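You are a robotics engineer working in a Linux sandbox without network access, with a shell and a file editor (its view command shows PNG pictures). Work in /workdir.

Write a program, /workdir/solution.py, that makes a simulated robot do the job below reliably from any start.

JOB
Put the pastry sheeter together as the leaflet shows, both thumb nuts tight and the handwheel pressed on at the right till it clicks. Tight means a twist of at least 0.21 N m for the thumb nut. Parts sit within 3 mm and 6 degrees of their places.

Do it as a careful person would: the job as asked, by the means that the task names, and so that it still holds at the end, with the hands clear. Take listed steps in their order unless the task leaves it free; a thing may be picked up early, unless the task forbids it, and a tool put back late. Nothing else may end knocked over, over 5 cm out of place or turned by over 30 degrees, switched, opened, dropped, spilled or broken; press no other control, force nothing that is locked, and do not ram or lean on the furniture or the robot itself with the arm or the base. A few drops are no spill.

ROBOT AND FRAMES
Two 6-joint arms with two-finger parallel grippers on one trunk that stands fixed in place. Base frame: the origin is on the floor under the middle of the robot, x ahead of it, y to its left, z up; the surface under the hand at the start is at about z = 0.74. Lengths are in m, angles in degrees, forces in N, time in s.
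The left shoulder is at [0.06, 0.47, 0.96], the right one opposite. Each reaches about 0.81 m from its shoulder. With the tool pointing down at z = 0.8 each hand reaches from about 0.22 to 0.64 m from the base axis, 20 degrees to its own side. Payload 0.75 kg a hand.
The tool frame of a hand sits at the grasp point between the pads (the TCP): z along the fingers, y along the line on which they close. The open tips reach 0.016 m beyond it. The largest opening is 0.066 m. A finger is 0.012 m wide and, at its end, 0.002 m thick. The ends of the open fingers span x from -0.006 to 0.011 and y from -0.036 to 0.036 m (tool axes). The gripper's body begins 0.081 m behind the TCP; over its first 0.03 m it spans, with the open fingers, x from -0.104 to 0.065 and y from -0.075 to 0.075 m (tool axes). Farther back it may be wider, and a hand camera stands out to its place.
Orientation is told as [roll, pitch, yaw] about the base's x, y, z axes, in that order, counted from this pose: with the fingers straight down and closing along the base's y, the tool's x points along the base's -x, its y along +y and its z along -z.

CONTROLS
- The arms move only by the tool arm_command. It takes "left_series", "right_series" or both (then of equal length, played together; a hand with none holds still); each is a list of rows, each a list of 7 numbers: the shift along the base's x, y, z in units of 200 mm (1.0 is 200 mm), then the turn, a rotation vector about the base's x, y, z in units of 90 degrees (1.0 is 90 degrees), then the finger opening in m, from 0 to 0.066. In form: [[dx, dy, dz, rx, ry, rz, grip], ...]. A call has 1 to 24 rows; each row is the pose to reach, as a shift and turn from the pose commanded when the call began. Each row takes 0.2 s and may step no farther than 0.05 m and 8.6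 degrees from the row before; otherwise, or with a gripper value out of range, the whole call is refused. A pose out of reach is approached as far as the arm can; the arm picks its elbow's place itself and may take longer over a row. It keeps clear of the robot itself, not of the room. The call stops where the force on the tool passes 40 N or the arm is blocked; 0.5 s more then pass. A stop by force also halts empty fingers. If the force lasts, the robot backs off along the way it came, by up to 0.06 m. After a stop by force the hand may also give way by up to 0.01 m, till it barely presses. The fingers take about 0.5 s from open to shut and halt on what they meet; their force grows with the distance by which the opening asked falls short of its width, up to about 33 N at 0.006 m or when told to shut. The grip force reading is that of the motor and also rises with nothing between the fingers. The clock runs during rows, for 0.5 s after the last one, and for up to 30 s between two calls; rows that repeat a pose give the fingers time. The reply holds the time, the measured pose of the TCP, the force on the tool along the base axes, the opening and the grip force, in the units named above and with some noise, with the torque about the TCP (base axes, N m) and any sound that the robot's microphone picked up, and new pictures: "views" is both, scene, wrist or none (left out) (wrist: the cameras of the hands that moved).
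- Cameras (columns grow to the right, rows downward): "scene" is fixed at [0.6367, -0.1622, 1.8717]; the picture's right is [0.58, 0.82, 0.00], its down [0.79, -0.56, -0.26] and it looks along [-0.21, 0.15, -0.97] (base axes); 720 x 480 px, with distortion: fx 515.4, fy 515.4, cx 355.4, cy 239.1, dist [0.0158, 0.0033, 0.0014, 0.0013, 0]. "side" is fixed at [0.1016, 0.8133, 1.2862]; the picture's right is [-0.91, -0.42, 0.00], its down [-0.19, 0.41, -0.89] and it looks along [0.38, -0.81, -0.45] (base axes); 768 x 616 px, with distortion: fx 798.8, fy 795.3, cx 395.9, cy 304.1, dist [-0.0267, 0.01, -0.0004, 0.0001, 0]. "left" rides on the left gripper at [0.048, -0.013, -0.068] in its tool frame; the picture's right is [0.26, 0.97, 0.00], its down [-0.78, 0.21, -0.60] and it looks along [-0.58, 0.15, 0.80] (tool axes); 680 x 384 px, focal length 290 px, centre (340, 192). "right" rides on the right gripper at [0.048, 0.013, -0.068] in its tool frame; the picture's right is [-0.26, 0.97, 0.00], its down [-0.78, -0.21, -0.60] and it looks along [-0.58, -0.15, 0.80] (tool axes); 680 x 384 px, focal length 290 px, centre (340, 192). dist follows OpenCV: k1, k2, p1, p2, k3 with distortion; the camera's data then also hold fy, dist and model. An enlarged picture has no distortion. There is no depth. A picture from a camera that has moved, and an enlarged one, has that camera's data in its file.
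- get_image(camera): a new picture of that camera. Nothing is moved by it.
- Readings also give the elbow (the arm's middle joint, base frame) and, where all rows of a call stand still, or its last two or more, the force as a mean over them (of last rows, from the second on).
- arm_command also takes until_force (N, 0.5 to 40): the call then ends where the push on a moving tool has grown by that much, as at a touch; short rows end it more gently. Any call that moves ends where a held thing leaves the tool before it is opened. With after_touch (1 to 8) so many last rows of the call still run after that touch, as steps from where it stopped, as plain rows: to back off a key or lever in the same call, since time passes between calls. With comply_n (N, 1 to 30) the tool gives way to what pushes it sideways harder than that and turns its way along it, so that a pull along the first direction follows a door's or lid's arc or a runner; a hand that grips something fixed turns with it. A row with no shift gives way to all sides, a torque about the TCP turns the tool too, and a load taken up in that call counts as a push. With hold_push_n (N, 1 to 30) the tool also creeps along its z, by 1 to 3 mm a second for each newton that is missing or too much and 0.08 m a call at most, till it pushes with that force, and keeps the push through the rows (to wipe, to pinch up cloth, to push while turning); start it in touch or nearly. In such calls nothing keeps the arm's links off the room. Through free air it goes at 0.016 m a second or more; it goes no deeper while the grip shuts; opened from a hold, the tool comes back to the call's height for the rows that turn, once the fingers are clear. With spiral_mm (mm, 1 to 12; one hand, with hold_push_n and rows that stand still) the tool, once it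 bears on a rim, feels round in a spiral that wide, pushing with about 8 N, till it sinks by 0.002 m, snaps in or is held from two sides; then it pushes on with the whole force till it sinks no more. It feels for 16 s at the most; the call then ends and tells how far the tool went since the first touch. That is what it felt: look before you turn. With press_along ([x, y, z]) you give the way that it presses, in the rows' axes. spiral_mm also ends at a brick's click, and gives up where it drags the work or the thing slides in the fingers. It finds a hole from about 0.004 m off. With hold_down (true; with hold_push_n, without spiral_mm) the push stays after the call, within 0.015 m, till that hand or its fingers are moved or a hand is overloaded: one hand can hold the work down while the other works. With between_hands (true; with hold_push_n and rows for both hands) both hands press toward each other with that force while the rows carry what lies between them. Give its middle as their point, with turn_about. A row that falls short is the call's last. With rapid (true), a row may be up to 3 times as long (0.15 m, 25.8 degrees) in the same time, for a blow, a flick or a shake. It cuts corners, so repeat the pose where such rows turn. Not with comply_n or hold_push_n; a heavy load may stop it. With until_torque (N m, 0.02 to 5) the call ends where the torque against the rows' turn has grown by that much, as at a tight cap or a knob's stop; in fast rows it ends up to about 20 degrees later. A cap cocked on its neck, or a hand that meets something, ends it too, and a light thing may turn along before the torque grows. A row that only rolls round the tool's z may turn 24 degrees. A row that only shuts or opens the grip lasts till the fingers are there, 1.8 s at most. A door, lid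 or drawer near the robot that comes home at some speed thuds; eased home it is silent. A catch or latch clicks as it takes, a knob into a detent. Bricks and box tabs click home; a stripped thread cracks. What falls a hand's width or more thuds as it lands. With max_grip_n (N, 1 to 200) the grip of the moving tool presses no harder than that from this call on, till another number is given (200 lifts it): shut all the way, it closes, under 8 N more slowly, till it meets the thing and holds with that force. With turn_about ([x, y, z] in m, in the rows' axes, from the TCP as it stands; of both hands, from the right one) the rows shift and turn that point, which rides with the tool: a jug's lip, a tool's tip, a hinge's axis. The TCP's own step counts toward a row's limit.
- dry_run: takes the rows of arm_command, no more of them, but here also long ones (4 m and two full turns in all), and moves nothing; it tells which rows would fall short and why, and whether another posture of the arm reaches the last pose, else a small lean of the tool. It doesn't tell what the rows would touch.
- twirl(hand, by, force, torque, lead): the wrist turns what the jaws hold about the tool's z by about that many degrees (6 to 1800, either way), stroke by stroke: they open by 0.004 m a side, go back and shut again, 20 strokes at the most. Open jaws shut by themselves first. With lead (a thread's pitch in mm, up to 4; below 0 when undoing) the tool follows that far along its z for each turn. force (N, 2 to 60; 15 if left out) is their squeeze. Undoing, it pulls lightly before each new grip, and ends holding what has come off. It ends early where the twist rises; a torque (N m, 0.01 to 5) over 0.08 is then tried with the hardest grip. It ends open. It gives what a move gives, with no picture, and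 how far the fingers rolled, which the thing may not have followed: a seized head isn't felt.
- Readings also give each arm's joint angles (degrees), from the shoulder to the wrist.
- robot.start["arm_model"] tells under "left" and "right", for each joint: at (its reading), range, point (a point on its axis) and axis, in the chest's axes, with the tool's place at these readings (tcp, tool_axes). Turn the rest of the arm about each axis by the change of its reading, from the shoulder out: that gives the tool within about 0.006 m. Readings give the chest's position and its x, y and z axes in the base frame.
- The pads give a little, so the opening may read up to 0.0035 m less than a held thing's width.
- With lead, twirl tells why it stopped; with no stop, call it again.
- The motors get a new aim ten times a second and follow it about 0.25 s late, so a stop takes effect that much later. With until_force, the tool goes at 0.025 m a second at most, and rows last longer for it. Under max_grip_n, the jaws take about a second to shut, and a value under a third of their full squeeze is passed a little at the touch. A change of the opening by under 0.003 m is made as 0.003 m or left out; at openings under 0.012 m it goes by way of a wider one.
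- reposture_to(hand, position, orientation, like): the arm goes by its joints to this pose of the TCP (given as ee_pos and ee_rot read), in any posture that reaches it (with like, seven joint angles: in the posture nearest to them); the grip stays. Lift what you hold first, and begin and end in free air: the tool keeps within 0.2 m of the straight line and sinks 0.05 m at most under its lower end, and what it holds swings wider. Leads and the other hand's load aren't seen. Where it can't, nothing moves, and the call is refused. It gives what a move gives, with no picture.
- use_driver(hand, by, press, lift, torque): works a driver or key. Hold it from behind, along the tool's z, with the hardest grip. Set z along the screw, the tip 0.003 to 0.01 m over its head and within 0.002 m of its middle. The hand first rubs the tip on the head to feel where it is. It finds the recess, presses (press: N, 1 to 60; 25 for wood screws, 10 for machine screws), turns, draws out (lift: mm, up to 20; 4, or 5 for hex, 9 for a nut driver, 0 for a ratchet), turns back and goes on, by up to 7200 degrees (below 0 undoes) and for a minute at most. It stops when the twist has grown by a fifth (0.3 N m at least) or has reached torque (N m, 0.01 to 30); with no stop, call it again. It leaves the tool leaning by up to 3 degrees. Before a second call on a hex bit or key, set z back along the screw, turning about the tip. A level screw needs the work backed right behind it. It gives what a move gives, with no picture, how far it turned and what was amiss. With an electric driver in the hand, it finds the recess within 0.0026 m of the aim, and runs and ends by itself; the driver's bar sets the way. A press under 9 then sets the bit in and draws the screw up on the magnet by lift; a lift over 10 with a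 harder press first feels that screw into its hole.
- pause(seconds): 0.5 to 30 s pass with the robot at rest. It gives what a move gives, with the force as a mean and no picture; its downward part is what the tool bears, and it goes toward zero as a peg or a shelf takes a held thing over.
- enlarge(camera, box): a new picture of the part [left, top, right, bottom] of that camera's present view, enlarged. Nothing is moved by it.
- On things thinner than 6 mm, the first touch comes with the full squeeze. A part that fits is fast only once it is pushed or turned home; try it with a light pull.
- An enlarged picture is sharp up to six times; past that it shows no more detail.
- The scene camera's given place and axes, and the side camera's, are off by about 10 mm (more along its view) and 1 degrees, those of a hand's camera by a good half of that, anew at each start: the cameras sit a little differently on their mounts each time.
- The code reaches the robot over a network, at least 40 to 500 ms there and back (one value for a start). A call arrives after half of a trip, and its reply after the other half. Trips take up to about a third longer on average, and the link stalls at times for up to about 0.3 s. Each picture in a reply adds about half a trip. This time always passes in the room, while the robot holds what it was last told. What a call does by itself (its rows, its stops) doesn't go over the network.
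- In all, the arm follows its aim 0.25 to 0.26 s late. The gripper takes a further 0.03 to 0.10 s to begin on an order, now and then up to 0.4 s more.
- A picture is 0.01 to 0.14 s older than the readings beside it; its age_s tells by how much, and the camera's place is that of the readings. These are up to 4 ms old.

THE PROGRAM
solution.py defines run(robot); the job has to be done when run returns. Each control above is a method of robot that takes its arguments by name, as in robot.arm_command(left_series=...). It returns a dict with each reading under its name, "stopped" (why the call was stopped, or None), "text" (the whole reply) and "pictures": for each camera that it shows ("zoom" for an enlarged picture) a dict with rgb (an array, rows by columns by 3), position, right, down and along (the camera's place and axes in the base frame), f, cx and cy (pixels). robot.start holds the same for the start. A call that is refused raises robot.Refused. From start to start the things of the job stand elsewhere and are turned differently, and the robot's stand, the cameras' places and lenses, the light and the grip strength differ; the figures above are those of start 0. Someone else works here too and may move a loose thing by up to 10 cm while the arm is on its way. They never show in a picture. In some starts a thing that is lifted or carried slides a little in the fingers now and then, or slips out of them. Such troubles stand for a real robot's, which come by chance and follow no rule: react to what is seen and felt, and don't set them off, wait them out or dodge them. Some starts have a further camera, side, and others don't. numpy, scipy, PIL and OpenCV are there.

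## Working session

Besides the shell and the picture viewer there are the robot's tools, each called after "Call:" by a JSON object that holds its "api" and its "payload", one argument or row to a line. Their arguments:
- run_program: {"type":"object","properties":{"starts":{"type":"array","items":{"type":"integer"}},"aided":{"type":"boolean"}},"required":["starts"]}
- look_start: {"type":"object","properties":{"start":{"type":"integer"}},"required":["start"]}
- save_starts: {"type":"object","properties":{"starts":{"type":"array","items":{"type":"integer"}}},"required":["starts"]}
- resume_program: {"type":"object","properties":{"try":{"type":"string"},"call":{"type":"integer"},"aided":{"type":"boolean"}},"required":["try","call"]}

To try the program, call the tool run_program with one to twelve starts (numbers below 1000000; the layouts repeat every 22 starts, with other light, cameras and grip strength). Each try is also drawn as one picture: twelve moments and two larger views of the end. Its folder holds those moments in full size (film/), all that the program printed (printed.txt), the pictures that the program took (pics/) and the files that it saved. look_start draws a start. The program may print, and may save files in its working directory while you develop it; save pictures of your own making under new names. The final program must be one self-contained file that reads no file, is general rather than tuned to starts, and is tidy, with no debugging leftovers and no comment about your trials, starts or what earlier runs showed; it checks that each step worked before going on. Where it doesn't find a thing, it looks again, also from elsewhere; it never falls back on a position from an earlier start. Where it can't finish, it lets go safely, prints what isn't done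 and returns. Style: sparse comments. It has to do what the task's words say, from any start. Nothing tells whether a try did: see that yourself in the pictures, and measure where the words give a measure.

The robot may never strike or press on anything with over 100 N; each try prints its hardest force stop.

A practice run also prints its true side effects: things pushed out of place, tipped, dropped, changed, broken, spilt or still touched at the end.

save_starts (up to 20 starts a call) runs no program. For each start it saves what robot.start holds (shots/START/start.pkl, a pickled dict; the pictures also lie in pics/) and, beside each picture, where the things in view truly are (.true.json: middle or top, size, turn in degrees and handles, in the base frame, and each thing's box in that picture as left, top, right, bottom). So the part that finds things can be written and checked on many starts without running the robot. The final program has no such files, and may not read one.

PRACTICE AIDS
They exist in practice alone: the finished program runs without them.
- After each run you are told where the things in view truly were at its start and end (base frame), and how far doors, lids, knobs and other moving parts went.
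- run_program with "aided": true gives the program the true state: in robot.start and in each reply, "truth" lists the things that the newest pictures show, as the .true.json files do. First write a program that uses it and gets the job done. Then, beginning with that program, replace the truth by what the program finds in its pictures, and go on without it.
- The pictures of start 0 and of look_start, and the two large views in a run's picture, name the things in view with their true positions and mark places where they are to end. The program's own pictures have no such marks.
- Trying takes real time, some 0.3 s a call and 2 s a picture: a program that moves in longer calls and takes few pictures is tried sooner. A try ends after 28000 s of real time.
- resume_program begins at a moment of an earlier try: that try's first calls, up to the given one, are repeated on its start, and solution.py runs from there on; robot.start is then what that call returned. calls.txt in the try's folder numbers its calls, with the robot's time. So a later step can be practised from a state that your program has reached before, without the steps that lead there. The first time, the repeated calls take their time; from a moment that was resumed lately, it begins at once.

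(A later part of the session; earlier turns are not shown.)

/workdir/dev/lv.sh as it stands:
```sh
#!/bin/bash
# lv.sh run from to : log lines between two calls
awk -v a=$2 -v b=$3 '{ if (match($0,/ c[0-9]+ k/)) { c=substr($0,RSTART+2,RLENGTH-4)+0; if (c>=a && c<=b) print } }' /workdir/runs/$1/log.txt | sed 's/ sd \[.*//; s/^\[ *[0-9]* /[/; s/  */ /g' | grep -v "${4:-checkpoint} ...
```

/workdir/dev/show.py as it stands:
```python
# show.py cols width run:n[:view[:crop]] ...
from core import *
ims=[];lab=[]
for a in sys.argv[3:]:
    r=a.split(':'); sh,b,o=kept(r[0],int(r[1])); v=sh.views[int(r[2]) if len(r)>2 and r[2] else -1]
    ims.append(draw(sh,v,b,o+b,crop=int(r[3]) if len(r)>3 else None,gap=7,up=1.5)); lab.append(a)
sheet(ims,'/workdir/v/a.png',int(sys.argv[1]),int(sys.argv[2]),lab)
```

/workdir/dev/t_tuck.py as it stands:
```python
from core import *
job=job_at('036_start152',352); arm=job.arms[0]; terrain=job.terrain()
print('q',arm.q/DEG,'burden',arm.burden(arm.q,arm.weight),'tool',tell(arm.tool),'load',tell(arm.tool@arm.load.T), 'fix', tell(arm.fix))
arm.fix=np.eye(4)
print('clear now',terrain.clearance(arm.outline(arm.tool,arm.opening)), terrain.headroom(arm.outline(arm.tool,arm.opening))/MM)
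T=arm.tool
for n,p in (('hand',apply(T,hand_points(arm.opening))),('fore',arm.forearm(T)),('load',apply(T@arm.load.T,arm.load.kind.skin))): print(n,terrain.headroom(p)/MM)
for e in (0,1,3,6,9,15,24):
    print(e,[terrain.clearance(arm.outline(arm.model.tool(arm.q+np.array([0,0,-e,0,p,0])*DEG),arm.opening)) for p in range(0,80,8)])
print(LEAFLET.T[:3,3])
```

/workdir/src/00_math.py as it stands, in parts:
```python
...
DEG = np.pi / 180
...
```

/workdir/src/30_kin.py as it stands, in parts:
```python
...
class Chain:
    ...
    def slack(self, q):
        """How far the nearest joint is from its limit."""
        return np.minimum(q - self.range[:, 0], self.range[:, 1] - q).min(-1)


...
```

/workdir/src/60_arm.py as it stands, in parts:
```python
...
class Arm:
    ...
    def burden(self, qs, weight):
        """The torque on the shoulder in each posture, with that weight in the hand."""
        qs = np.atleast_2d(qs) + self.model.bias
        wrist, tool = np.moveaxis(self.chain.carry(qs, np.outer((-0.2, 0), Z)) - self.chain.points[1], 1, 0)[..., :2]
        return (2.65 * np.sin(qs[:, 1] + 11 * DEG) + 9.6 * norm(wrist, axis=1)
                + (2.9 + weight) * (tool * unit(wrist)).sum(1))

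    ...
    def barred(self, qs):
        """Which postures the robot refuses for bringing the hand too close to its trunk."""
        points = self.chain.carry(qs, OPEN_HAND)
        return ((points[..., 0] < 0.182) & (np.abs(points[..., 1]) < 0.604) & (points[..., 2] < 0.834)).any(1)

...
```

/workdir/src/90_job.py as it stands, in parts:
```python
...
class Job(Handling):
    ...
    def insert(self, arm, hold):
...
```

```bash
cd /workdir && sed -n 1,85p src/30_kin.py; cd dev; cat >> t_tuck.py <<'E'
print(arm.chain.slack(arm.q)/DEG,[arm.chain.slack(arm.q+np.array([0,0,-e,0,0,0])*DEG)/DEG for e in (3,6,9,12,15,24)])
print([arm.chain.slack(arm.q+np.array([0,0,0,0,e,0])*DEG)/DEG for e in range(0,80,8)])
for e in (0,3,6,9,15,24): print(e,arm.burden(np.array([arm.q+np.array([0,0,-e,0,p,0])*DEG for p in range(0,80,8)]),arm.weight))
E
python3 t_tuck.py | tail -8
```

```text
# ---------------------------------------------------------------- arm kinematics

DOWN = np.diag([-1.0, 1.0, -1.0])
JOINTS = [0, 1, 3, 4, 5, 6]


def read_pose(reply, side):
    R = Rotation.from_euler('xyz', reply[side + '_ee_rot'], degrees=True).as_matrix()
    return pose(reply[side + '_ee_pos'], R @ DOWN)


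class Chain:
    """The joints of one arm as the motors read them, in the base frame."""

    def __init__(self, start, side):
        model = start['arm_model'][side]
        chest = np.array(start['chest position'])
        self.rest = np.array(model['at'])[JOINTS] * DEG
        self.range = np.array(model['range'])[JOINTS] * DEG
        self.points = np.array(model['point'])[JOINTS] + chest
        self.axes = unit(np.array(model['axis'])[JOINTS])
        u, _, vt = np.linalg.svd(np.array(model['tool_axes']).T)
        self.tool = pose(model['tcp'] + chest, u @ vt)

    def forward(self, q):
        """The tool's pose, and a point on and the direction of each joint's axis."""
        R, p = np.eye(3), np.zeros(3)
        points, axes = np.empty((6, 3)), np.empty((6, 3))
        for i in range(6):
            points[i], axes[i] = R @ self.points[i] + p, R @ self.axes[i]
            R = turn(axes[i] * (q[i] - self.rest[i])) @ R
            p = points[i] - R @ self.points[i]
        return pose(p, R) @ self.tool, points, axes

    def carry(self, qs, points):
        """Where points of the tool's frame are in each of many postures."""
        points = apply(self.tool, points)[None]
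        for i in reversed(range(6)):
            R = Rotation.from_rotvec(np.outer(qs[:, i] - self.rest[i], self.axes[i])).as_matrix()
            points = (points - self.points[i]) @ R.transpose(0, 2, 1) + self.points[i]
        return points

    def jacobian(self, q):
        T, points, axes = self.forward(q)
        return T, np.hstack([np.cross(axes, T[:3, 3] - points), axes]).T

    def solve(self, T, q):
        """Joint angles near q that reach T, or None."""
        q = np.array(q, float)
        for _ in range(25):
            at, J = self.jacobian(q)
            error = np.r_[T[:3, 3] - at[:3, 3], cv2.Rodrigues(T[:3, :3] @ at[:3, :3].T)[0].ravel()]
            if norm(error) < 2e-4:
                return q
            step = np.linalg.solve(J.T @ J + 2e-5 * np.eye(6), J.T @ error)
            q += step * min(1, 0.5 / np.abs(step).max())
        return None

    def postures(self, poses):
        """Elbow-up joint angles for many poses at once, with the elbow's bend; 0 is out of reach."""
        upright, points, axes = self.forward(np.zeros(6))
        signs = np.sign(axes[np.arange(6), [2, 1, 1, 2, 1, 2]])
        upper, fore = points[2] - points[1], norm(points[4] - points[2])
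        R = poses[:, :3, :3] @ upright[:3, :3].T
        wrist = poses[:, :3, 3] - R @ (upright[:3, 3] - points[4]) - points[1]
        heading = np.arctan2(wrist[:, 1], wrist[:, 0])
        bend = np.arccos(np.clip(((wrist ** 2).sum(1) - upper @ upper - fore ** 2) / (2 * norm(upper) * fore), -1, 1))
        slope = (np.arctan2(norm(wrist[:, :2], axis=1), wrist[:, 2])
                 - np.arctan2(fore * np.sin(bend), norm(upper) + fore * np.cos(bend)))
        crook = np.arctan2(upper[0], upper[2])
        W = Rotation.from_euler('ZY', np.c_[heading, slope + bend]).as_matrix().transpose(0, 2, 1) @ R
        return signs * np.c_[heading, slope - crook, bend + crook, np.arctan2(W[:, 1, 2], W[:, 0, 2]),
                             np.arccos(np.clip(W[:, 2, 2], -1, 1)), np.arctan2(W[:, 2, 1], -W[:, 2, 0])], bend

    def slack(self, q):
        """How far the nearest joint is from its limit."""
        return np.minimum(q - self.range[:, 0], self.range[:, 1] - q).min(-1)


class Calibration:
    """Maps an arm's readings to the world: a base pose, joint offsets and the camera's mount."""

    SPREAD = np.r_[0.03, 0.03, 0.004, np.array([0.4, 0.4, 2.0]) * DEG,
                   np.full(6, 2 * DEG), np.full(3, 0.004), np.full(3, 0.6 * DEG)]

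4.760702497244381 [np.float64(4.760702497244381), np.float64(4.760702497244381), np.float64(4.760702497244381), np.float64(4.760702497244381), np.float64(4.760702497244381), np.float64(4.689277737740295)]
[np.float64(4.760702497244381), np.float64(4.760702497244381), np.float64(4.760702497244381), np.float64(4.760702497244381), np.float64(4.760702497244381), np.float64(4.760702497244381), np.float64(4.760702497244381), np.float64(4.760702497244381), np.float64(4.760702497244381), np.float64(1.0016349866606933)]
0 [12.52 12.37 12.21 12.04 11.87 11.7  11.54 11.38 11.23 11.1 ]
3 [12.59 12.44 12.28 12.12 11.95 11.78 11.61 11.45 11.3  11.16]
6 [12.65 12.5  12.35 12.19 12.02 11.85 11.68 11.52 11.36 11.22]
9 [12.69 12.55 12.4  12.24 12.07 11.9  11.73 11.57 11.41 11.26]
15 [12.73 12.6  12.45 12.3  12.14 11.97 11.8  11.63 11.47 11.31]
24 [12.67 12.56 12.43 12.29 12.14 11.98 11.81 11.64 11.47 11.31]
```

```bash
cd /workdir && python3 - <<'E'
import sys; sys.path.insert(0,'/workdir/dev'); from ed import sub
sub('60', '''        steps = steps[(self.chain.slack(self.q + steps) > 6 * DEG) & ~self.barred(self.q + steps)]
''', '''        steps = steps[(self.chain.slack(self.q + steps) >= min(6 * DEG, self.chain.slack(self.q))) & ~self.barred(self.q + steps)]
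''')
E
dev/lv.sh 036_start153 175 243 'checkpoint\|above\|sheeter' 170
```

```text
[c175 k71] adrift [ 0.79 0.31 -0.5 -0.54 0.24 0.8 ]
[c180 k71] recheck top block 0.77 0.77 n 392 p=[-117.8 120.8 -0.3] r=[-0.1 -0.3 46.6] by [ 1.16 0.83 -0.41]
[c180 k71] lying 0.77 rank 1.88 vs 1.89 p=[-117.8 120.8 -0.3] r=[-0.1 -0.3 46.6]
[c183 k72] at grasp [-0.46 -1.07 1. -0.01 0.23 0.08]
[c184 k72] shut 19.6 of 20.7 force 32.7 [-0.58 0.54 0.98 -0.13 0.09 0.24]
[c187 k72] feel 0.82 n 516 slip 1 [-0.58 -0.47 -0.77 -0.19 0.25 0.16] sway [0. 0. 0. 0. 0. 0.]
[c187 k73] == steel roller
[c188 k74] plan top block aside: right g384 w21 cost 7.1 via 1 [0.0, 0.0] tilt [15] open 34 rel 0 p=[ 70. -405. 0.] r=[0. 0. 0.]
[c192 k74] feel 0.82 n 500 slip 1 [ 2.31 -0.13 3.27 0.26 3.02 -0.16] sway [0. 0. 0. 0. 0. 0.]
[c194 k75] set down [ 0.79 0.72 -0.51 0.07 -0.31 -0.02]
[c197 k75] == steel roller
[c198 k76] plan steel roller: left g18 w37 cost 16.1 via 1 [0.9, 3.3, 2.4, 0.9] tilt [47, 45] open 43 rel 0 p=[-125. 73. 19.] r=[0. 0. 0.]
[c201 k76] recheck steel roller 0.72 0.72 n 206 p=[ 7.8 286. 20.1] r=[-0.1 -0. 0.3] by [-0.46 -3.3 -2.28]
[c203 k77] adrift [-0.04 0.16 0.16 0.69 0.21 -0.98]
[c203 k77] at grasp [-0.96 -0.46 -0.06 -0.32 -0.14 -0.29]
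[c204 k77] shut 37.2 of 37.0 force 33.3 [ 0.44 -0.77 0.34 -0.04 -0.35 -0.17]
[c207 k77] feel 0.64 n 99 slip 8 [ 0.22 -0.26 0.17 0.16 -0.3 0.14] sway [0. 0. 0. 0. 0. 0.]
[c207 k78] == steel roller
[c208 k79] plan steel roller: left g98 w37 cost 14.8 via 1 [3.3, 2.4, 0.9] tilt [45] open 43 rel 0 p=[-125. 73. 19.] r=[0. 0. 0.]
[c213 k79] feel 0.66 n 101 slip 1 [-0.04 -0.03 -0.04 0.03 -0.07 0.03] sway [0. 0. 0. 0. 0. 0.]
[c216 k80] set down [ 1.6 -1.79 -1.13 -0.31 -0.13 -0.05]
[c219 k80] == steel roller
[c220 k81] plan steel roller: right g10 w37 cost 3.8 via 0 [2.5, 1.2] tilt [15, 33] open 50 rel 3 
[c225 k81] recheck steel roller 0.64 0.64 n 301 p=[-130.8 71.5 12. ] r=[-1.6 -0. 0.6] by [-7.28 0.24 -6.76]
[c225 k82] plan steel roller: right g58 w38 cost 9.6 via 0 [7.5, 0.9] tilt [20, 33] open 50 rel 1 
[c227 k82] recheck steel roller 0.79 0.79 n 301 p=[-129.8 74.7 18.1] r=[-0.8 -0. 0.3] by [0.88 3.16 5.99]
[c227 k83] plan steel roller: right g56 w38 cost 10.7 via 0 [7.9, 1.6] tilt [1, 30] open 50 rel 1 
[c229 k83] recheck steel roller 0.70 0.70 n 266 p=[-130.1 69.5 12.6] r=[-1.1 -0. 0.4] by [-0.23 -5.11 -5.51]
[c229 k84] plan steel roller: right g58 w38 cost 9.4 via 0 [7.4, 0.9] tilt [20, 33] open 50 rel 1 
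[c231 k84] recheck steel roller 0.77 0.77 n 296 p=[-129.7 74.3 18. ] r=[-0.8 0. 0.3] by [0.41 4.78 5.36]
[c231 k85] plan steel roller: right g56 w38 cost 10.7 via 0 [8.0, 1.6] tilt [1, 30] open 50 rel 1 
[c231 k85] TROUBLE the steel roller keeps eluding the hand
[c231 k85] == steel roller
[c232 k86] plan steel roller: right g56 w38 cost 10.7 via 0 [8.0, 1.6] tilt [1, 30] open 50 rel 1 
[c235 k86] recheck steel roller 0.71 0.71 n 264 p=[-130. 68.8 11.7] r=[-1.2 -0. 0.4] by [-0.32 -5.55 -6.18]
[c235 k87] plan steel roller: right g58 w38 cost 9.4 via 0 [7.4, 0.9] tilt [20, 33] open 50 rel 1 
[c237 k87] recheck steel roller 0.57 0.00 n 305 p=[-134.5 68.7 9. ] r=[-2.3 -0. 1.4] by [-4.41 -0.12 -2.55]
[c237 k87] lying 0.79 rank 1.84 vs 0.00 p=[-129.9 74.5 18.4] r=[-0.5 -0. 0.2]
[c237 k88] plan steel roller: right g56 w38 cost 10.6 via 0 [7.9, 1.6] tilt [1, 30] open 50 rel 1 
[c239 k88] recheck steel roller 0.68 0.68 n 269 p=[-130.2 69.6 12.7] r=[-1. -0. 0.4] by [-0.29 -4.92 -5.63]
[c239 k89] plan steel roller: right g58 w38 cost 8.7 via 0 [6.7, 0.9] tilt [20, 33] open 50 rel 1 
[c241 k89] recheck steel roller 0.78 0.78 n 299 p=[-129.9 74.4 18.1] r=[-0.8 -0. 0.3] by [0.27 4.79 5.37]
[c241 k90] plan steel roller: right g56 w38 cost 10.7 via 0 [7.9, 1.6] tilt [1, 30] open 50 rel 1 
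[c241 k90] TROUBLE the steel roller keeps eluding the hand
[c241 k90] == steel roller
[c242 k91] plan steel roller: right g56 w38 cost 10.7 via 0 [7.9, 1.6] tilt [1, 30] open 50 rel 1 
```

```bash
cd /workdir && cat src/85_plan.py
```

```text
# ---------------------------------------------------------------- choosing grasps

HOVER, REGRASP = 0.045, 7.0
CRAMPED = [16, 5, 1.2, 0.2, 0]


def backed_off(tools):
    """Tool poses drawn back from a grasp, half along the fingers and half upwards."""
    tools = np.array(tools)
    tools[..., :3, 3] += HOVER * unit(Z - tools[..., :3, 2])
    return tools


def room(terrain, T, width):
    """How cramped the open hand is at T and on its way there, and the opening that suits."""
    out = backed_off(T)[:3, 3] - T[:3, 3]
    best, shut = (np.inf, 0), apply(T, hand_points(width)[:2 * len(FINGER_POINTS)])
    for spare, penalty in ((13 * MM, 0), (6 * MM, 0.7)):
        opening = min(width + spare, WIDE)
        if best[0] > penalty:
            hand = apply(T, hand_points(opening))
            gaps = terrain.headroom(np.vstack([hand, shut, hand[::2] + 0.25 * out, hand[1::2] + 0.6 * out]))
            if gaps[0] > -2.5 * MM and terrain.clearance(np.vstack([hand[-len(PALM_POINTS):], hand[::2] + out])) > 2:
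                best = min(best, (CRAMPED[(gaps >= 0).sum()] + penalty, opening))
    return best


def blindness(arm, kind, grasp):
    """How uncertain the hand's camera leaves the ends of a part that is held by this grasp."""
    if arm not in grasp.doubts:
        fingers = Body(finger_shape(grasp.width), inv(arm.model.mount), margin=2.5 * MM)
        shot = Shot(grasp.T @ arm.model.mount, [arm.view], [fingers])
        P, t = shot.visible(arm.view, Body(kind.shape, pose()), (), 3)
        keep = arm.view.contains(arm.view.project(apply(inv(shot.T), P)), 15)
        sight = P[keep] - shot.T[:3, 3]
        g = unit(np.cross(t[keep], sight)) * arm.view.f / norm(sight, axis=1, keepdims=True)
        J = np.hstack([g, np.cross(P[keep], g)]) / 3
        covariance = np.linalg.inv(J.T @ J + gripped(pose(), grasp.T, 1))
        slopes = [lever(pose(), end)[:3] for end in kind.ends]
        grasp.doubts[arm] = np.sqrt(max(np.linalg.eigvalsh(A @ covariance @ A.T)[-1] for A in slopes))
    return grasp.doubts[arm]


class Station:
    """A pose of a part, and what it costs each arm to hold it there by each grasp.

    The costs leave out the obstacles until refine has been called. A part that is let go there settles at then."""

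    def __init__(self, kind, T, grasps, arms, seat=None, askew=0.8, then=None):
        self.grasps, self.arms, self.seat, self.exact, self.then = grasps, arms, seat, False, then or self
        poses = T @ (seat.turns if seat else kind.twins)
        tools = poses[:, None] @ np.array([g.T for g in grasps])
        sideways = np.array([bool(seat) and abs(g.T[2, 1]) > 0.9 and kind.long and g.width > 0.04 for g in grasps])
        twin, self.index = np.nonzero((tools[..., 2, 2] < -0.25) & (np.abs(tools[..., 2, 1]) < askew) | sideways)
        tools = tools[twin, self.index]
        floor = 0 if T[2, 3] > 0 and beyond_mat(T[:3, 3])[0] < -0.05 else BENCH
        above = (tools[:, 2, :3] @ HAND_CORNERS.T).min(1) + tools[:, 2, 3] > floor
        self.poses, self.tools, self.index = poses[twin[above]], tools[above], self.index[above]
        stops = [self.tools, backed_off(self.tools)]
        if seat:
            stops[1] = pose(-seat.way * (seat.gates[0] + 0.02)) @ self.tools
        self.strain = np.full((len(arms), len(self.tools)), np.inf)
        if len(self.tools):
            lean = (np.arccos(np.clip(-self.tools[:, 2, 2], -1, 1)) / (45 * DEG)) ** 2
            for i, arm in enumerate(arms):
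                self.strain[i] = arm.postures(np.vstack(stops), kind.weight)[1].reshape(len(stops), -1).max(0)
            self.strain = self.strain * (1 if seat else 0.6) + 0.4 * lean + (seat.awkwardness(self.poses) if seat else 0)
        self.openings, self.releases = np.zeros((2, len(self.tools)))
        self._tabulate()

    def _tabulate(self):
        self.costs = np.full((len(self.arms), len(self.grasps)), np.inf)
        for costs, strain in zip(self.costs, self.strain):
            np.minimum.at(costs, self.index, strain)

    def refine(self, terrain, failures=()):
        for arm, tool in failures:
            alike = np.abs(np.einsum('nij,ij->nj', self.tools[:, :3, 1:3], tool[:3, 1:3])).min(1)
            self.strain[self.arms.index(arm)] += 4 * alike ** 12
        rises = np.unique(np.array([0.1, 0.5, 1]) * self.seat.drop) if self.seat else [0]
        for k in np.flatnonzero(np.isfinite(self.strain).any(0)):
            best = np.inf
            for rise in rises:
                if best > 100 * rise:
                    T = moved(self.tools[k], -self.seat.way * rise) if rise else self.tools[k]
                    cost, opening = room(terrain, T, self.grasps[self.index[k]].width)
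                    if cost + 100 * rise < best:
                        best, self.openings[k], self.releases[k] = cost + 100 * rise, opening, rise
            for strain, arm in zip(self.strain, self.arms):
                strain[k] += best if terrain.clearance(arm.forearm(self.tools[k])) == 4 else np.inf
                if self.seat and self.seat.kind.long and np.isfinite(strain[k]):
                    strain[k] += 0.7 * np.log(max(blindness(arm, self.seat.kind, self.grasps[self.index[k]]) / MM, 1)) ** 2
        self.exact = True
        self._tabulate()
        return self

    def hold(self, arm, grasp):
        k = np.where(self.index == grasp, self.strain[arm], np.inf).argmin()
        return Hold(self.poses[k], self.tools[k], self.openings[k], self.releases[k], self.seat)


class Hold:
    """Where a part is taken or left, how wide the fingers open there, and how early they let go."""

    def __init__(self, T, tool, opening, release, seat):
        self.T, self.tool, self.opening, self.release, self.seat = T, tool, opening, release, seat


class Move:
    """The first leg of a route, along which a part is taken and left at holds in turn."""

    def __init__(self, arm, grasp, holds, cost, drop=0.0):
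        self.arm, self.grasp, self.holds, self.cost, self.drop = arm, grasp, holds, cost, drop
        self.start, self.end = holds[:2]


def set_down_poses(place, part, ignore):
    """Poses in which the part can be left in its holder or on free stretches of the mat, where both arms get near."""
    kind, cell = part.kind, 5
    yield from kind.racked
    free = Terrain(place.bodies(part, *ignore) + [LEAFLET] + place.reserved).heights[1, ::cell, ::cell] < 0
    spare = cv2.distanceTransform(free.astype(np.uint8), cv2.DIST_L2, 5) * cell * MM
    xy = (np.mgrid[:free.shape[0], :free.shape[1]].transpose(1, 2, 0) * cell + CORNER) * MM
    inside = np.minimum(xy - np.array([MAT_X[0], MAT_Y[0]]) * MM, np.array([MAT_X[1], MAT_Y[1]]) * MM - xy).min(-1)
    spare[inside < (0.006 if kind.small else -0.02)] = 0
    far = np.array([norm(xy - arm.shoulder[:2], axis=-1) for arm in place.arms])
    rests = kind.rests[:3] if kind.small else kind.rests[:1]
    for heading in [h for rest in rests for h in kind.headings(rest, 12)]:
        foot = np.zeros((61, 61), np.uint8)
        foot[tuple(np.round(apply(heading, kind.skin)[:, :2] / (cell * MM)).astype(int).T + 30)] = 1
        gap = np.minimum(cv2.erode(spare, foot), 0.045)
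        vacant = (gap > 0.009) & (inside > 0.02)
        for rating, count, apart in ((far.max(0) - 2 * gap, 7, 0.035), (np.abs(far - 0.5).min(0) - 3 * gap, 4, 0.12)):
            for _ in range(count):
                if vacant.any():
                    spot = xy[vacant][rating[vacant].argmin()]
                    vacant &= norm(xy - spot, axis=-1) > apart
                    yield pose([*spot, 0]) @ heading


def plan(place, part, seat, holder=None, ignore=(), drop=0.0):
    """The next move that brings the part towards its seat, by way of the mat if need be, or None.

    Without a seat the part is only put aside, drop above the mat. With a holder it is in that arm's hand already."""
    kind, arms, terrain = part.kind, place.arms, place.terrain(part, *ignore)
    grasps = kind.grasps + ([Grasp(inv(holder.load.T), holder.width, 0)] if holder else [])
    grip, never = np.array([g.cost for g in grasps]), np.full((len(arms), len(grasps)), np.inf)
    goal = seat and Station(kind, seat.T, grasps, arms, seat).refine(terrain, seat.failures)
    if holder:
        start, first = None, never.copy()
        first[arms.index(holder), -1] = 0
    else:
        start = Station(kind, part.T, grasps, arms).refine(terrain, part.failures)
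        first = start.costs + grip
    spots = []
    if np.isfinite(first).any() and (not goal or (first + goal.costs).min() > first.min() + (grip + goal.costs).min() + REGRASP):
        leans = kind.leans if (holder.tool @ part.T if holder else part.T)[2, 2] < 0.5 else []
        for T in set_down_poses(place, part, ignore):
            level = Station(kind, moved(T, drop * Z), grasps, arms, askew=0.6 if drop else 0.2 if goal else 0.3)
            spots += [level] + [Station(kind, T @ lean, grasps, arms, askew=0.6, then=level) for lean in leans]
    while True:
        leaving = np.array([s.costs for s in spots] + [never])
        taking = np.array([s.then.costs for s in spots] + [never]) + grip
        to_go, lying = [goal.costs if goal else never], []
        for _ in range(3):
            lying.append((taking + (to_go[-1] if goal else 0)).min((1, 2)) + REGRASP)
            to_go.append(np.minimum(to_go[-1], (leaving + lying[-1][:, None, None]).min(0)))
        total = first + to_go[-1]
        if np.isinf(total.min()):
            return None
        arm, grasp = held = np.unravel_index(total.argmin(), total.shape)
        route = [(start, held)]
        for k in (2, 1, 0):
            if to_go[k + 1][held] < to_go[k][held]:
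                spot = (leaving[:, held[0], held[1]] + lying[k]).argmin()
                route.append((spots[spot], held))
                held = np.unravel_index((taking[spot] + (to_go[k] if goal else 0)).argmin(), total.shape)
                route.append((spots[spot].then, held))
        if all(station.exact for station, _ in route[1:]):
            holds = [station and station.hold(*how) for station, how in route + [(goal, held)]]
            move = Move(arms[arm], grasps[grasp], holds, total.min(), drop)
            log(f' plan {seat.label if seat else kind.name + " aside"}: {move.arm.side} g{grasp} w{move.grasp.width/MM:.0f} cost {move.cost:.1f} via {len(route) // 2}', [round(float(s.costs[h]), 1) for s, h in route + [(goal, held)] if s], #DBG
                'tilt', [round(np.degrees(np.arccos(-(h.T @ move.grasp.T)[2, 2]))) for h in (move.start, move.end) if h], #DBG
                f'open {move.end.opening/MM:.0f} rel {move.end.release/MM:.0f}', tell(move.end.T) if route[1:] else '') #DBG
            return move
        for spot, _ in route[1:]:
            if not spot.exact:
                spot.refine(terrain)


def make_room(place, part, seat, limit):
    """A loose part that bars a route cheaper than limit, and the move that puts it aside."""
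    others = [p for p in place.parts if not p.seat and p is not part and p.kind.holder is None]
    wanted = plan(place, part, seat, ignore=others)
    if wanted:
        points = np.vstack([apply(h.tool, hand_points(h.opening)) for h in wanted.holds]
                           + [apply(h.T, part.kind.skin) for h in wanted.holds[1:-1:2]])
        others = [p for p in others if Terrain([p]).clearance(points[points[:, 2] > -5 * MM]) < 4]
        place.reserved = [Body(shape, T) for h in wanted.holds
                          for shape, T in ((part.shape, h.T), (PALM, h.tool), (finger_shape(WIDE), h.tool))]
        for other in others if wanted.cost + 3 * len(others) < limit else ():
            if move := plan(place, other, None):
                return other, move
    place.reserved = []
    return None, None


def pressing_pose(place, wheel):
    """The arm and its tool pose that set the shut fingertips on the middle of the wheel most stiffly."""
    angles = np.array(list(itertools.product(range(-45, 46, 15), range(35, 81, 5), range(0, 360, 15))))
    tools = np.tile(np.eye(4), (len(angles), 1, 1))
    tools[:, :3, :3] = Rotation.from_euler('ZXZ', angles, True).as_matrix() @ DOWN
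    tools[:, :3, 3] = apply(wheel.T, -8 * MM * Y) - tools[:, :3, :3] @ TIP
    terrain, hand, best = place.terrain(wheel), hand_points(0), (np.inf, None, None)
    for arm in place.arms:
        arm.fix = np.eye(4)
        costs = np.maximum(*(arm.postures(pose(y * Y) @ tools)[1] for y in (-0.05, 0.01))) + 4 * (1 - tools[:, 1, 2] ** 2)
        for k in np.argsort(costs):
            if costs[k] >= best[0]:
                break
            points = apply(tools[k], hand[hand[:, 2] < 8 * MM])
            level = min(terrain.clearance(points), (wheel.distance(points).min() > MARGINS).sum())
            if level and terrain.clearance(arm.forearm(tools[k])) == 4 and costs[k] + CRAMPED[level] < best[0]:
                best = costs[k] + CRAMPED[level], arm, tools[k]
                log(' pressing', arm.side, angles[k], f'{costs[k]:.1f} level {level}') #DBG
    if best[1] is None:
        raise Trouble('no hand can press on the handwheel')
    return best[1:]


def widest_stroke(place, nut, seat):
    """The arm and its tool poses that turn a seated nut farthest clockwise, leaning least."""
    terrain, best = place.terrain(nut), (-np.inf, None, None)
    for arm, tilt in itertools.product(place.arms, range(-60, 66, 5)):
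        arm.fix = np.eye(4)
        grasp = at(0, 0, 12.5, turn(Y * tilt * DEG) @ DOWN) @ at(-3, 0, -10)
        tools = np.array([seat.T @ inv(spin) @ grasp for spin in spins(Z, 48)] * 2)
        q, cost = arm.postures(tools)
        cost = np.maximum(cost, arm.postures(pose(0.03 * Z) @ tools)[1])
        for k in np.flatnonzero(cost[:48] < 4):
            if terrain.clearance(apply(tools[k], hand_points(0.042))) < 2 or terrain.clearance(arm.forearm(tools[k])) < 4:
                cost[k::48] = np.inf
        for first, count in itertools.product(range(48), range(8, 12)):
            run = slice(first, first + count)
            pace = np.abs(np.diff(q[run], axis=0)).max() / (7.5 * DEG)
            if cost[run].max() < 4 and pace < 2.5:
                rating = 4 * np.log(count) - cost[run].max() - pace - (tilt / 40) ** 2 - (tilt < 0)
                best = max(best, (rating, arm, tools[run]), key=lambda b: b[0])
    if best[1] is None:
        raise Trouble(f'no hand can turn the {seat.label}')
    log(f' stroke {best[1].side} {best[0]:.1f} n {len(best[2])} tilt', round(np.degrees(np.arccos(-best[2][0][2, 2]))), 'cam up', best[2][0][2, 0] > 0) #DBG
    return best[1:]
```

```bash
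cd /workdir && cat src/70_find.py; cd dev; python3 show.py 2 700 036_start153:84 036_start153:85
```

```text
# ---------------------------------------------------------------- finding things

MAT_TOP = 0.755
HALF_TURN = spins(Z, 2)[1]


def plan_view(shot, view, xs, ys, z):
    """The picture as a map of the level z, with rows along xs, and which of its cells are in view."""
    grid = np.stack(np.broadcast_arrays(xs[:, None], ys[None], z), -1)
    C = apply(inv(shot.T), grid)
    uv = view.project(C).astype(np.float32)
    return cv2.remap(view.rgb, uv, None, cv2.INTER_LINEAR).astype(np.float32), view.contains(uv) & (C[..., 2] > 0)


def find_mat(shot):
    """The world's pose in the frame of shot, whose z is the base's, from the blue of the mat."""
    cell = 5 * MM
    xs, ys = np.arange(-0.1, 1.1, cell), np.arange(-0.9, 0.9, cell)
    image, seen = plan_view(shot, shot.views[0], xs, ys, MAT_TOP)
    bright = image.min(2)
    white = np.median(image[seen & (bright >= np.percentile(bright[seen], 80))], axis=0)
    r, g, b = ((image + 8) / white).transpose(2, 0, 1)
    blue = (b > 1.3 * r) & (b > 1.08 * g) & (b > 0.25)
    votes = (seen * (blue - 0.6 * (~blue & (b > 0.55)) - 0.1 * ~blue)).astype(np.float32)
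    size = tuple(round((high - low) * MM / cell) | 1 for low, high in (MAT_Y, MAT_X))
    best = 0, None
    for angle in np.arange(-60, 61):
        M = cv2.getRotationMatrix2D((len(ys) / 2, len(xs) / 2), angle, 1)
        level = cv2.warpAffine(votes, M, votes.shape[::-1], flags=cv2.WARP_INVERSE_MAP | cv2.INTER_LINEAR)
        _, share, _, (j, i) = cv2.minMaxLoc(cv2.blur(level, size, borderType=cv2.BORDER_CONSTANT))
        if share > best[0]:
            y, x = M @ [j, i, 1] * cell + [ys[0], xs[0]]
            best = share, pose([x, y, MAT_TOP], turn(Z * angle * DEG)) @ at(-np.mean(MAT_X), 0, 0)
    return best[1] if best[0] > 0.1 else None


def locate_scene(shot, others=()):
    """Settles a fixed camera whose pose is off by a little, mostly by a turn about itself."""
    prior = hinged(shot.T, np.zeros(3), stiffness([6 * MM, 6 * MM, 12 * MM], 1.0 * DEG, shot.T[:3, :3]))
    return search(shot, [shot], [FRAME, MAT], others, prior, 5 * MM, 1500)


def beyond_mat(point):
    """How far a point lies outside the mat, and the way out over that edge."""
    gaps = np.r_[MAT_X[0] * MM - point[0], point[0] - MAT_X[1] * MM, MAT_Y[0] * MM - point[1], point[1] - MAT_Y[1] * MM]
    return gaps.max(), (-X, X, -Y, Y)[gaps.argmax()]


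def settle(kind, T):
    """How a part that is level with the mat at T may come to lie: on it, off it or over its edge."""
    centre, corners = apply(T, kind.shape.centre), apply(T, kind.shape.vertices)
    gap, out = beyond_mat(centre)
    feet = (corners[corners[:, 2] < 1.5 * MM] - centre) @ out + gap
    poses = [T] if gap < 7 * MM else []
    if feet.min() < 0 and feet.max() > (0 if kind.long else 17 * MM):
        tipped = moved(GROUND.topple(kind, moved(T, 6 * MM * out)), -6 * MM * out)
        poses += [tipped] * (norm(offset(tipped, T)[3:]) > 4 * DEG).item()
    if gap > -3 * MM and feet.min() > -14 * MM or not poses:
        poses.append(moved(T, BENCH * Z))
    return poses


def resting(part, shift, angle, rise=1.0 * MM):
    """What is known of the pose of a part that lies somewhere about here."""
    rise, lean = (rise, (0.5 if part.kind.long else 1) * DEG) if part.level else (4 * MM, 8 * DEG)
    return stiffness([shift, shift, rise], [lean, lean, angle])


def gripped(T, tool, slip, settled=False):
    """What is known of the pose T of a part between the fingers; slip widens the ways it can slide."""
    play = np.array([0.6, 0.4, 0.6, 0.6, 0.6, 0.6]) * (0.33 if settled else 1) * (1 + slip) ** 0.5
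    spread = np.hypot(play, [2.5 * min(slip, 4), 0, 2.5 * min(slip, 4), 0, 5 * slip, 0])
    return hinged(T, apply(tool, 0.01 * Z), stiffness(spread[:3] * MM, spread[3:] * DEG, tool[:3, :3]))


def search_held(part, tool, shots, others, prior, grain, count):
    """Fits a held part in the hand's shot and then in a fixed camera's, if there is one.

    What the second adds is shared between the part's pose in the hand and the hand's own.
    Returns the fit, and the correction that is due to the hand."""
    near = search(part, shots[:1], [part], others, prior, grain, count, 2, 4)
    if len(shots) == 1:
        return near, pose()
    lengthwise = np.r_[near.T[:3, 1], 0, 0, 0] * 1.8 * MM
    play = np.linalg.inv(np.linalg.inv(prior) + np.outer(lengthwise, lengthwise))
    play = np.linalg.inv(play + (near.information - prior) / 4)
    doubt = play + np.linalg.inv(hinged(near.T, tool[:3, 3], stiffness(0.8 * MM, 0.25 * DEG)))
    far = search(part, shots[1:], [part], others, np.linalg.inv(doubt), max(grain, 0.8 * MM), count, 2, 4)
    part.T = moved(near.T, play @ np.linalg.solve(doubt, offset(far.T, near.T)))
    matches = match(shots[:1], [part], others, 0.6 * MM, 4) + match(shots[1:], [Body(part.shape, far.T)], others, 0.6 * MM, 8)
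    return Fit(part.T, matches, far.information), far.T @ inv(part.T)


def colours(rgb, white):
    """Which pixels could belong to the mat, and which to parts of each colour."""
    r, g, b = np.moveaxis((rgb.astype(np.float32) + 6) / (white + 6), -1, 0)
    warmth, value = np.log(r / b), np.maximum(np.maximum(r, g), b)
    green = g > 1.12 * np.maximum(r, b)
    mat = (warmth < -0.24) & ~green
    grey = ~mat & ~green & (warmth < 0.25)
    return {'mat': mat, 'green': green, 'warm': ~mat & ~green & ~grey, 'steel': grey,
            'black': grey & (value < 0.6), 'glare': grey & (value > 0.7)}


def whiteness(shot):
    """The colour of the bench and the sheeter's pale frame in this shot."""
    image, seen = plan_view(shot, shot.views[0], np.arange(-0.22, 0.3, 0.005), np.arange(-0.6, 0.6, 0.005), BENCH)
    pixels = image[seen]
    if len(pixels) < 50:
        return np.full(3, 200.0)
    grey = pixels[np.ptp(pixels, axis=1) < 0.22 * pixels.max(1) + 1]
    if len(grey) < 50:
        return np.full(3, 200.0)
    return np.maximum(np.median(grey[grey.min(1) >= np.percentile(grey.min(1), 70)], axis=0), 110)


def silhouette(size, project, bodies):
    mask = np.zeros(size, np.uint8)
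    for body in bodies:
        for corners in body.shape.corners:
            uv = np.clip(project(apply(body.T, corners)), -3000, 3000)
            cv2.fillConvexPoly(mask, cv2.convexHull(np.round(uv).astype(np.int32)), 1)
    return mask


def tint(shot, part, others):
    """The share of the part's outline in the shot that has its colour, less that of a rim around it."""
    back = inv(shot.T)
    centre = apply(back, part.centre)
    view = max(shot.views, key=lambda v: v.f * v.contains(v.project(centre)))
    step = max(int(0.5 * MM * view.f / max(centre[2], 0.02)), 1)
    rgb = cv2.blur(view.rgb, (3, 3))[::step, ::step]

    def mask(bodies):
        return silhouette(rgb.shape[:2], lambda P: view.project(apply(back, P)) / step, bodies)

    front = [b for b in list(others) + shot.covers() if b is not part and norm(b.centre - part.centre) < 0.3
             and apply(back, apply(b.T, b.shape.vertices))[:, 2].min() > 0]
    own, free = mask([part]), mask(front) == 0
    width = 2 * max(int(3 * MM * view.f / max(centre[2], 0.02) / step), 2) + 1
    rim = cv2.dilate(own, np.ones((width, width), np.uint8)) > cv2.dilate(own, np.ones((3, 3), np.uint8))
    inside, around = rgb[(own > 0) & free], rgb[rim & free]
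    if min(len(inside), len(around)) < 10:
        return 0.7
    classes = colours(inside, whiteness(shot))
    like = classes[part.kind.colour]
    if part.kind.colour == 'warm' and part.kind.small and beyond_mat(part.centre)[0] < 0:
        like = like | classes['glare']
    if part.kind.colour == 'black':
        like = classes['steel'] & ~classes['glare']
    shaded = inside.max(1) < 0.6 * np.percentile(around.max(1), 75)
    share = min((like | shaded).mean(), 3 * like.mean() + (part.kind.colour in ('black', 'steel')))
    if part.kind.colour != 'steel' and like.any():
        usual = np.median(inside[like], axis=0) + 8
        ratio = np.log((around + 8.0) / usual)
        share -= ((np.abs(ratio.mean(1)) < 0.3) & (np.ptp(ratio, axis=1) < 0.14)).mean()
    return np.clip(1.2 * share, 0, 1)


def guesses(shot, kind, rests, place, radius, count):
    """The count turns of these rests that best match the edges around a place on the ground.

    Each comes with its rating and the line of sight to its middle, scaled to a rise of one."""
    back = inv(shot.T)
    centre = apply(back, place)
    view = max(shot.views, key=lambda v: v.f * v.contains(v.project(centre)))
    one = Shot(shot.T, [view], shot.riders)
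    grain = max(1.0 * MM if kind.small else 1.8 * MM, radius / 50)
    k = int(np.clip(np.round(np.log2(grain * view.f / max(centre[2], 0.02))), 0, 4))
    span = int(np.clip(radius * view.f / max(centre[2], 0.02) / 2 ** k, 2, 70))
    maps = np.pad(view.closeness(k), ((0, 0), (span, span), (span, span)), constant_values=0.15)
    windows = np.lib.stride_tricks.sliding_window_view(maps, (2 * span + 1,) * 2, (1, 2))
    found, chosen = [], []
    for heading in [h for rest in rests for h in kind.headings(rest, 24 if kind.small else 72)]:
        T = moved(heading, place)
        P, t = one.visible(view, Body(kind.shape, T), (), 2 ** k * (2.5 if kind.small else 4))
        if len(P) < 12:
            continue
        uv = view.project(apply(back, P))
        tangent = view.project(apply(back, P + 1e-4 * t)) - uv
        b = np.round(np.arctan2(-tangent[:, 0], tangent[:, 1]) * 8 / np.pi).astype(int) % 8
        u, v = (uv / 2 ** k + 1.5).astype(int).T
        _, top, _, peak = cv2.minMaxLoc(windows[b, v, u].mean(0))
        middle = view.project(apply(back @ T, kind.shape.centre))
        ray = shot.T[:3, :3] @ view.rays(middle + (np.array(peak) - span) * 2 ** k)
        found.append(((top - 0.2) * len(P) ** 0.3, heading, ray / min(ray[2], -0.05)))
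    for guess in sorted(found, key=lambda f: -f[0]):
        if len(chosen) < count and all(kind.likeness(guess[1], other[1])[1] > 17 * DEG for other in chosen):
            chosen.append(guess)
    return chosen


def lying(shot, kind, place, radius, others):
    """Fits of a part that lies on the mat or the bench near place."""
    eye, ground = shot.T[:3, 3], np.r_[place[:2], BENCH * (beyond_mat(place)[0] > 7 * MM)]
    found = [g for rest in kind.rests for g in guesses(shot, kind, [rest], ground, radius, 3 if kind.small else 2)]
    for rate, heading, ray in found:
        height = apply(heading, kind.shape.centre)[2] - eye[2]
        if rate > 0.55 * max(f[0] for f in found):
            for T in settle(kind, moved(heading, (eye + ray * height) * [1, 1, 0])):
                part = Part(kind, moved(T, ray * [1, 1, 0] * (apply(T, kind.shape.centre)[2] - eye[2] - height)))
                prior = resting(part, 2 * MM, (6 if kind.small else 2.5) * DEG)
                yield part, search(part, [shot], [part], others, prior, 0.8 * MM, 600, 1, 4)


def tumbled(shot, kind, place, radius, others):
    """Fits of a part that has landed near place in any attitude, on anything."""
    eye = shot.T[:3, 3]
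    depth = 0.03 * norm(place - eye) + 0.008
    rises = np.arange(-1.5 * depth, 1.5 * depth, 2.5 * MM)
    for _, heading, ray in guesses(shot, kind, kind.attitudes(), place - 0.012 * Z, radius, 10):
        centre, axes = apply(heading, kind.shape.centre), swing(Z, ray)
        part = Part(kind, moved(heading, eye + ray * (place + centre - eye - 0.012)[2] - centre))
        search(part, [shot], [part], (), hinged(part.T, part.centre, stiffness([2 * MM, 2 * MM, depth], 7 * DEG, axes)),
               1.2 * MM, 1200, 2, 4)
        free = np.array([not clashes(Part(kind, moved(part.T, ray * rise)), others, 0) for rise in rises])
        landings = rises[1:][free[1:] & ~free[:-1]]
        if len(landings):
            part.T = moved(part.T, ray * min(landings, key=abs))
            prior = hinged(part.T, part.centre, stiffness(np.array([1.5, 1.5, 3]) * MM, 3 * DEG, axes))
            yield part, search(part, [shot], [part], others, prior, 0.8 * MM, 600, 1, 4)


def tell_ends(shots, part, others):
    """Turns a fitted part end for end if the shots clearly agree better with that."""
    if part.kind.long and part.kind.likeness(part.T @ HALF_TURN, part.T)[1] > 1:
        both = [Fit(T, match(shots, [Body(part.shape, T)], others, 0.8 * MM, 2), None) for T in (part.T, part.T @ HALF_TURN)]
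        part.T = both[int(both[1].evidence > both[0].evidence + 3)].T


def appraise(shot, part, located, others, trust=0.0):
    """The merit of a fitted part, from 0 to 1, and its rank among rival explanations.

    The colour of a part that is expected there counts at least trust."""
    tell_ends([shot], part, others)
    merit = 0 if clashes(part, others) else located.score * max(tint(shot, part, others), trust)
    usual = 1 if part.T[2, 2] > 0.8 or part.kind.holder is not None else 0.95 if part.kind.small else 0.75
    floating = beyond_mat(part.centre)[0] > 2.5 * MM and apply(part.T, part.shape.vertices)[:, 2].min() > -6 * MM
    return merit, merit * located.count ** 0.15 * usual * (0.88 if floating else 1)


def identify(shot, kind, place, radius, others, trust=0.0, fits=lying):
    """The best explanation of the shot by a part of this kind near place: rank, merit and part."""
    near, best = [b for b in others if norm(b.centre - place) < b.shape.radius + 0.2], (0, 0, None)
    for part, located in fits(shot, kind, place, radius, near):
        merit, rank = appraise(shot, part, located, near, trust)
        if rank > best[0]:
            best = rank, merit, part
    return best


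def reluctance(shot, part, T):
    """By what factor the pose T has to outrank the part's known one. Turned over, a part may look much the same."""
    turned = T[:3, 2] @ part.T[:3, 2] < -0.5
    if part.missed:
        return 1.03
    if not part.kind.small:
        return 1.35 if turned else 1.15
    return 1.25 if turned and abs(unit(part.centre - shot.T[:3, 3]) @ part.T[:3, 0]) > 0.85 else 1.03


def clashes(part, others, leeway=4 * MM):
    """Whether the part reaches into other things, or into the ground by more than leeway."""
    points = apply(part.T, part.kind.skin[::3])
    gaps = [MAT.distance(points + leeway * Z) + leeway / 2, points[:, 2] - BENCH + 2 * leeway]
    gaps += [other.distance(points) for other in others if other is not part and not (leeway and other is HOLDERS)
             and norm(other.centre - part.centre) < other.shape.radius + part.shape.radius]
    return any((gap < -1 * MM).mean() > 0.04 for gap in gaps)


def patches(shot, kind, known):
    """Places where the shot shows the kind's colour and nothing known, the likeliest first."""
    cell, level = 2 * MM, 8 * MM
    xs, ys = np.arange(-0.24, 0.28, cell), np.arange(-0.68, 0.68, cell)
    image, seen = plan_view(shot, shot.views[0], xs, ys, level)
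    eye = shot.T[:3, 3]

    def project(P):
        P = eye + (P - eye) * (level - eye[2]) / np.minimum(P[:, 2:] - eye[2], -0.01)
        return (P[:, 1::-1] - [ys[0], xs[0]]) / cell

    hidden = cv2.dilate(silhouette(seen.shape, project, known + shot.covers()), np.ones((3, 3), np.uint8))
    hidden[np.ix_(xs > 0.19, (ys > -0.3) & (ys < 0.22))] = 1
    on_mat = cv2.erode(silhouette(seen.shape, project, [MAT]), np.ones((7, 7), np.uint8)) > 0
    classes = colours(image, whiteness(shot))
    strayed = classes['black'] & (xs[:, None] > -0.2) & (kind.fall is not None)
    like = {'steel': classes['steel'] & on_mat | strayed, 'warm': classes['warm'] | classes['glare'] & on_mat & kind.small}
    like = (like.get(kind.colour, classes[kind.colour]) & seen & (hidden == 0)).astype(np.float32)
    if kind.small:
        response = cv2.blur(like, (11, 11)) - 1.3 * cv2.blur(like, (35, 35))
    else:
        response = cv2.GaussianBlur(like, (0, 0), 11) - 0.3 * cv2.blur(like, (101, 101))
    response[xs < -0.228] = 0
    while True:
        _, top, _, (j, i) = cv2.minMaxLoc(response)
        if top < 0.15:
            return
        yield np.array([xs[i], ys[j], level]), top
        cv2.circle(response, (j, i), 12 if kind.small else 28, 0, -1)
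```

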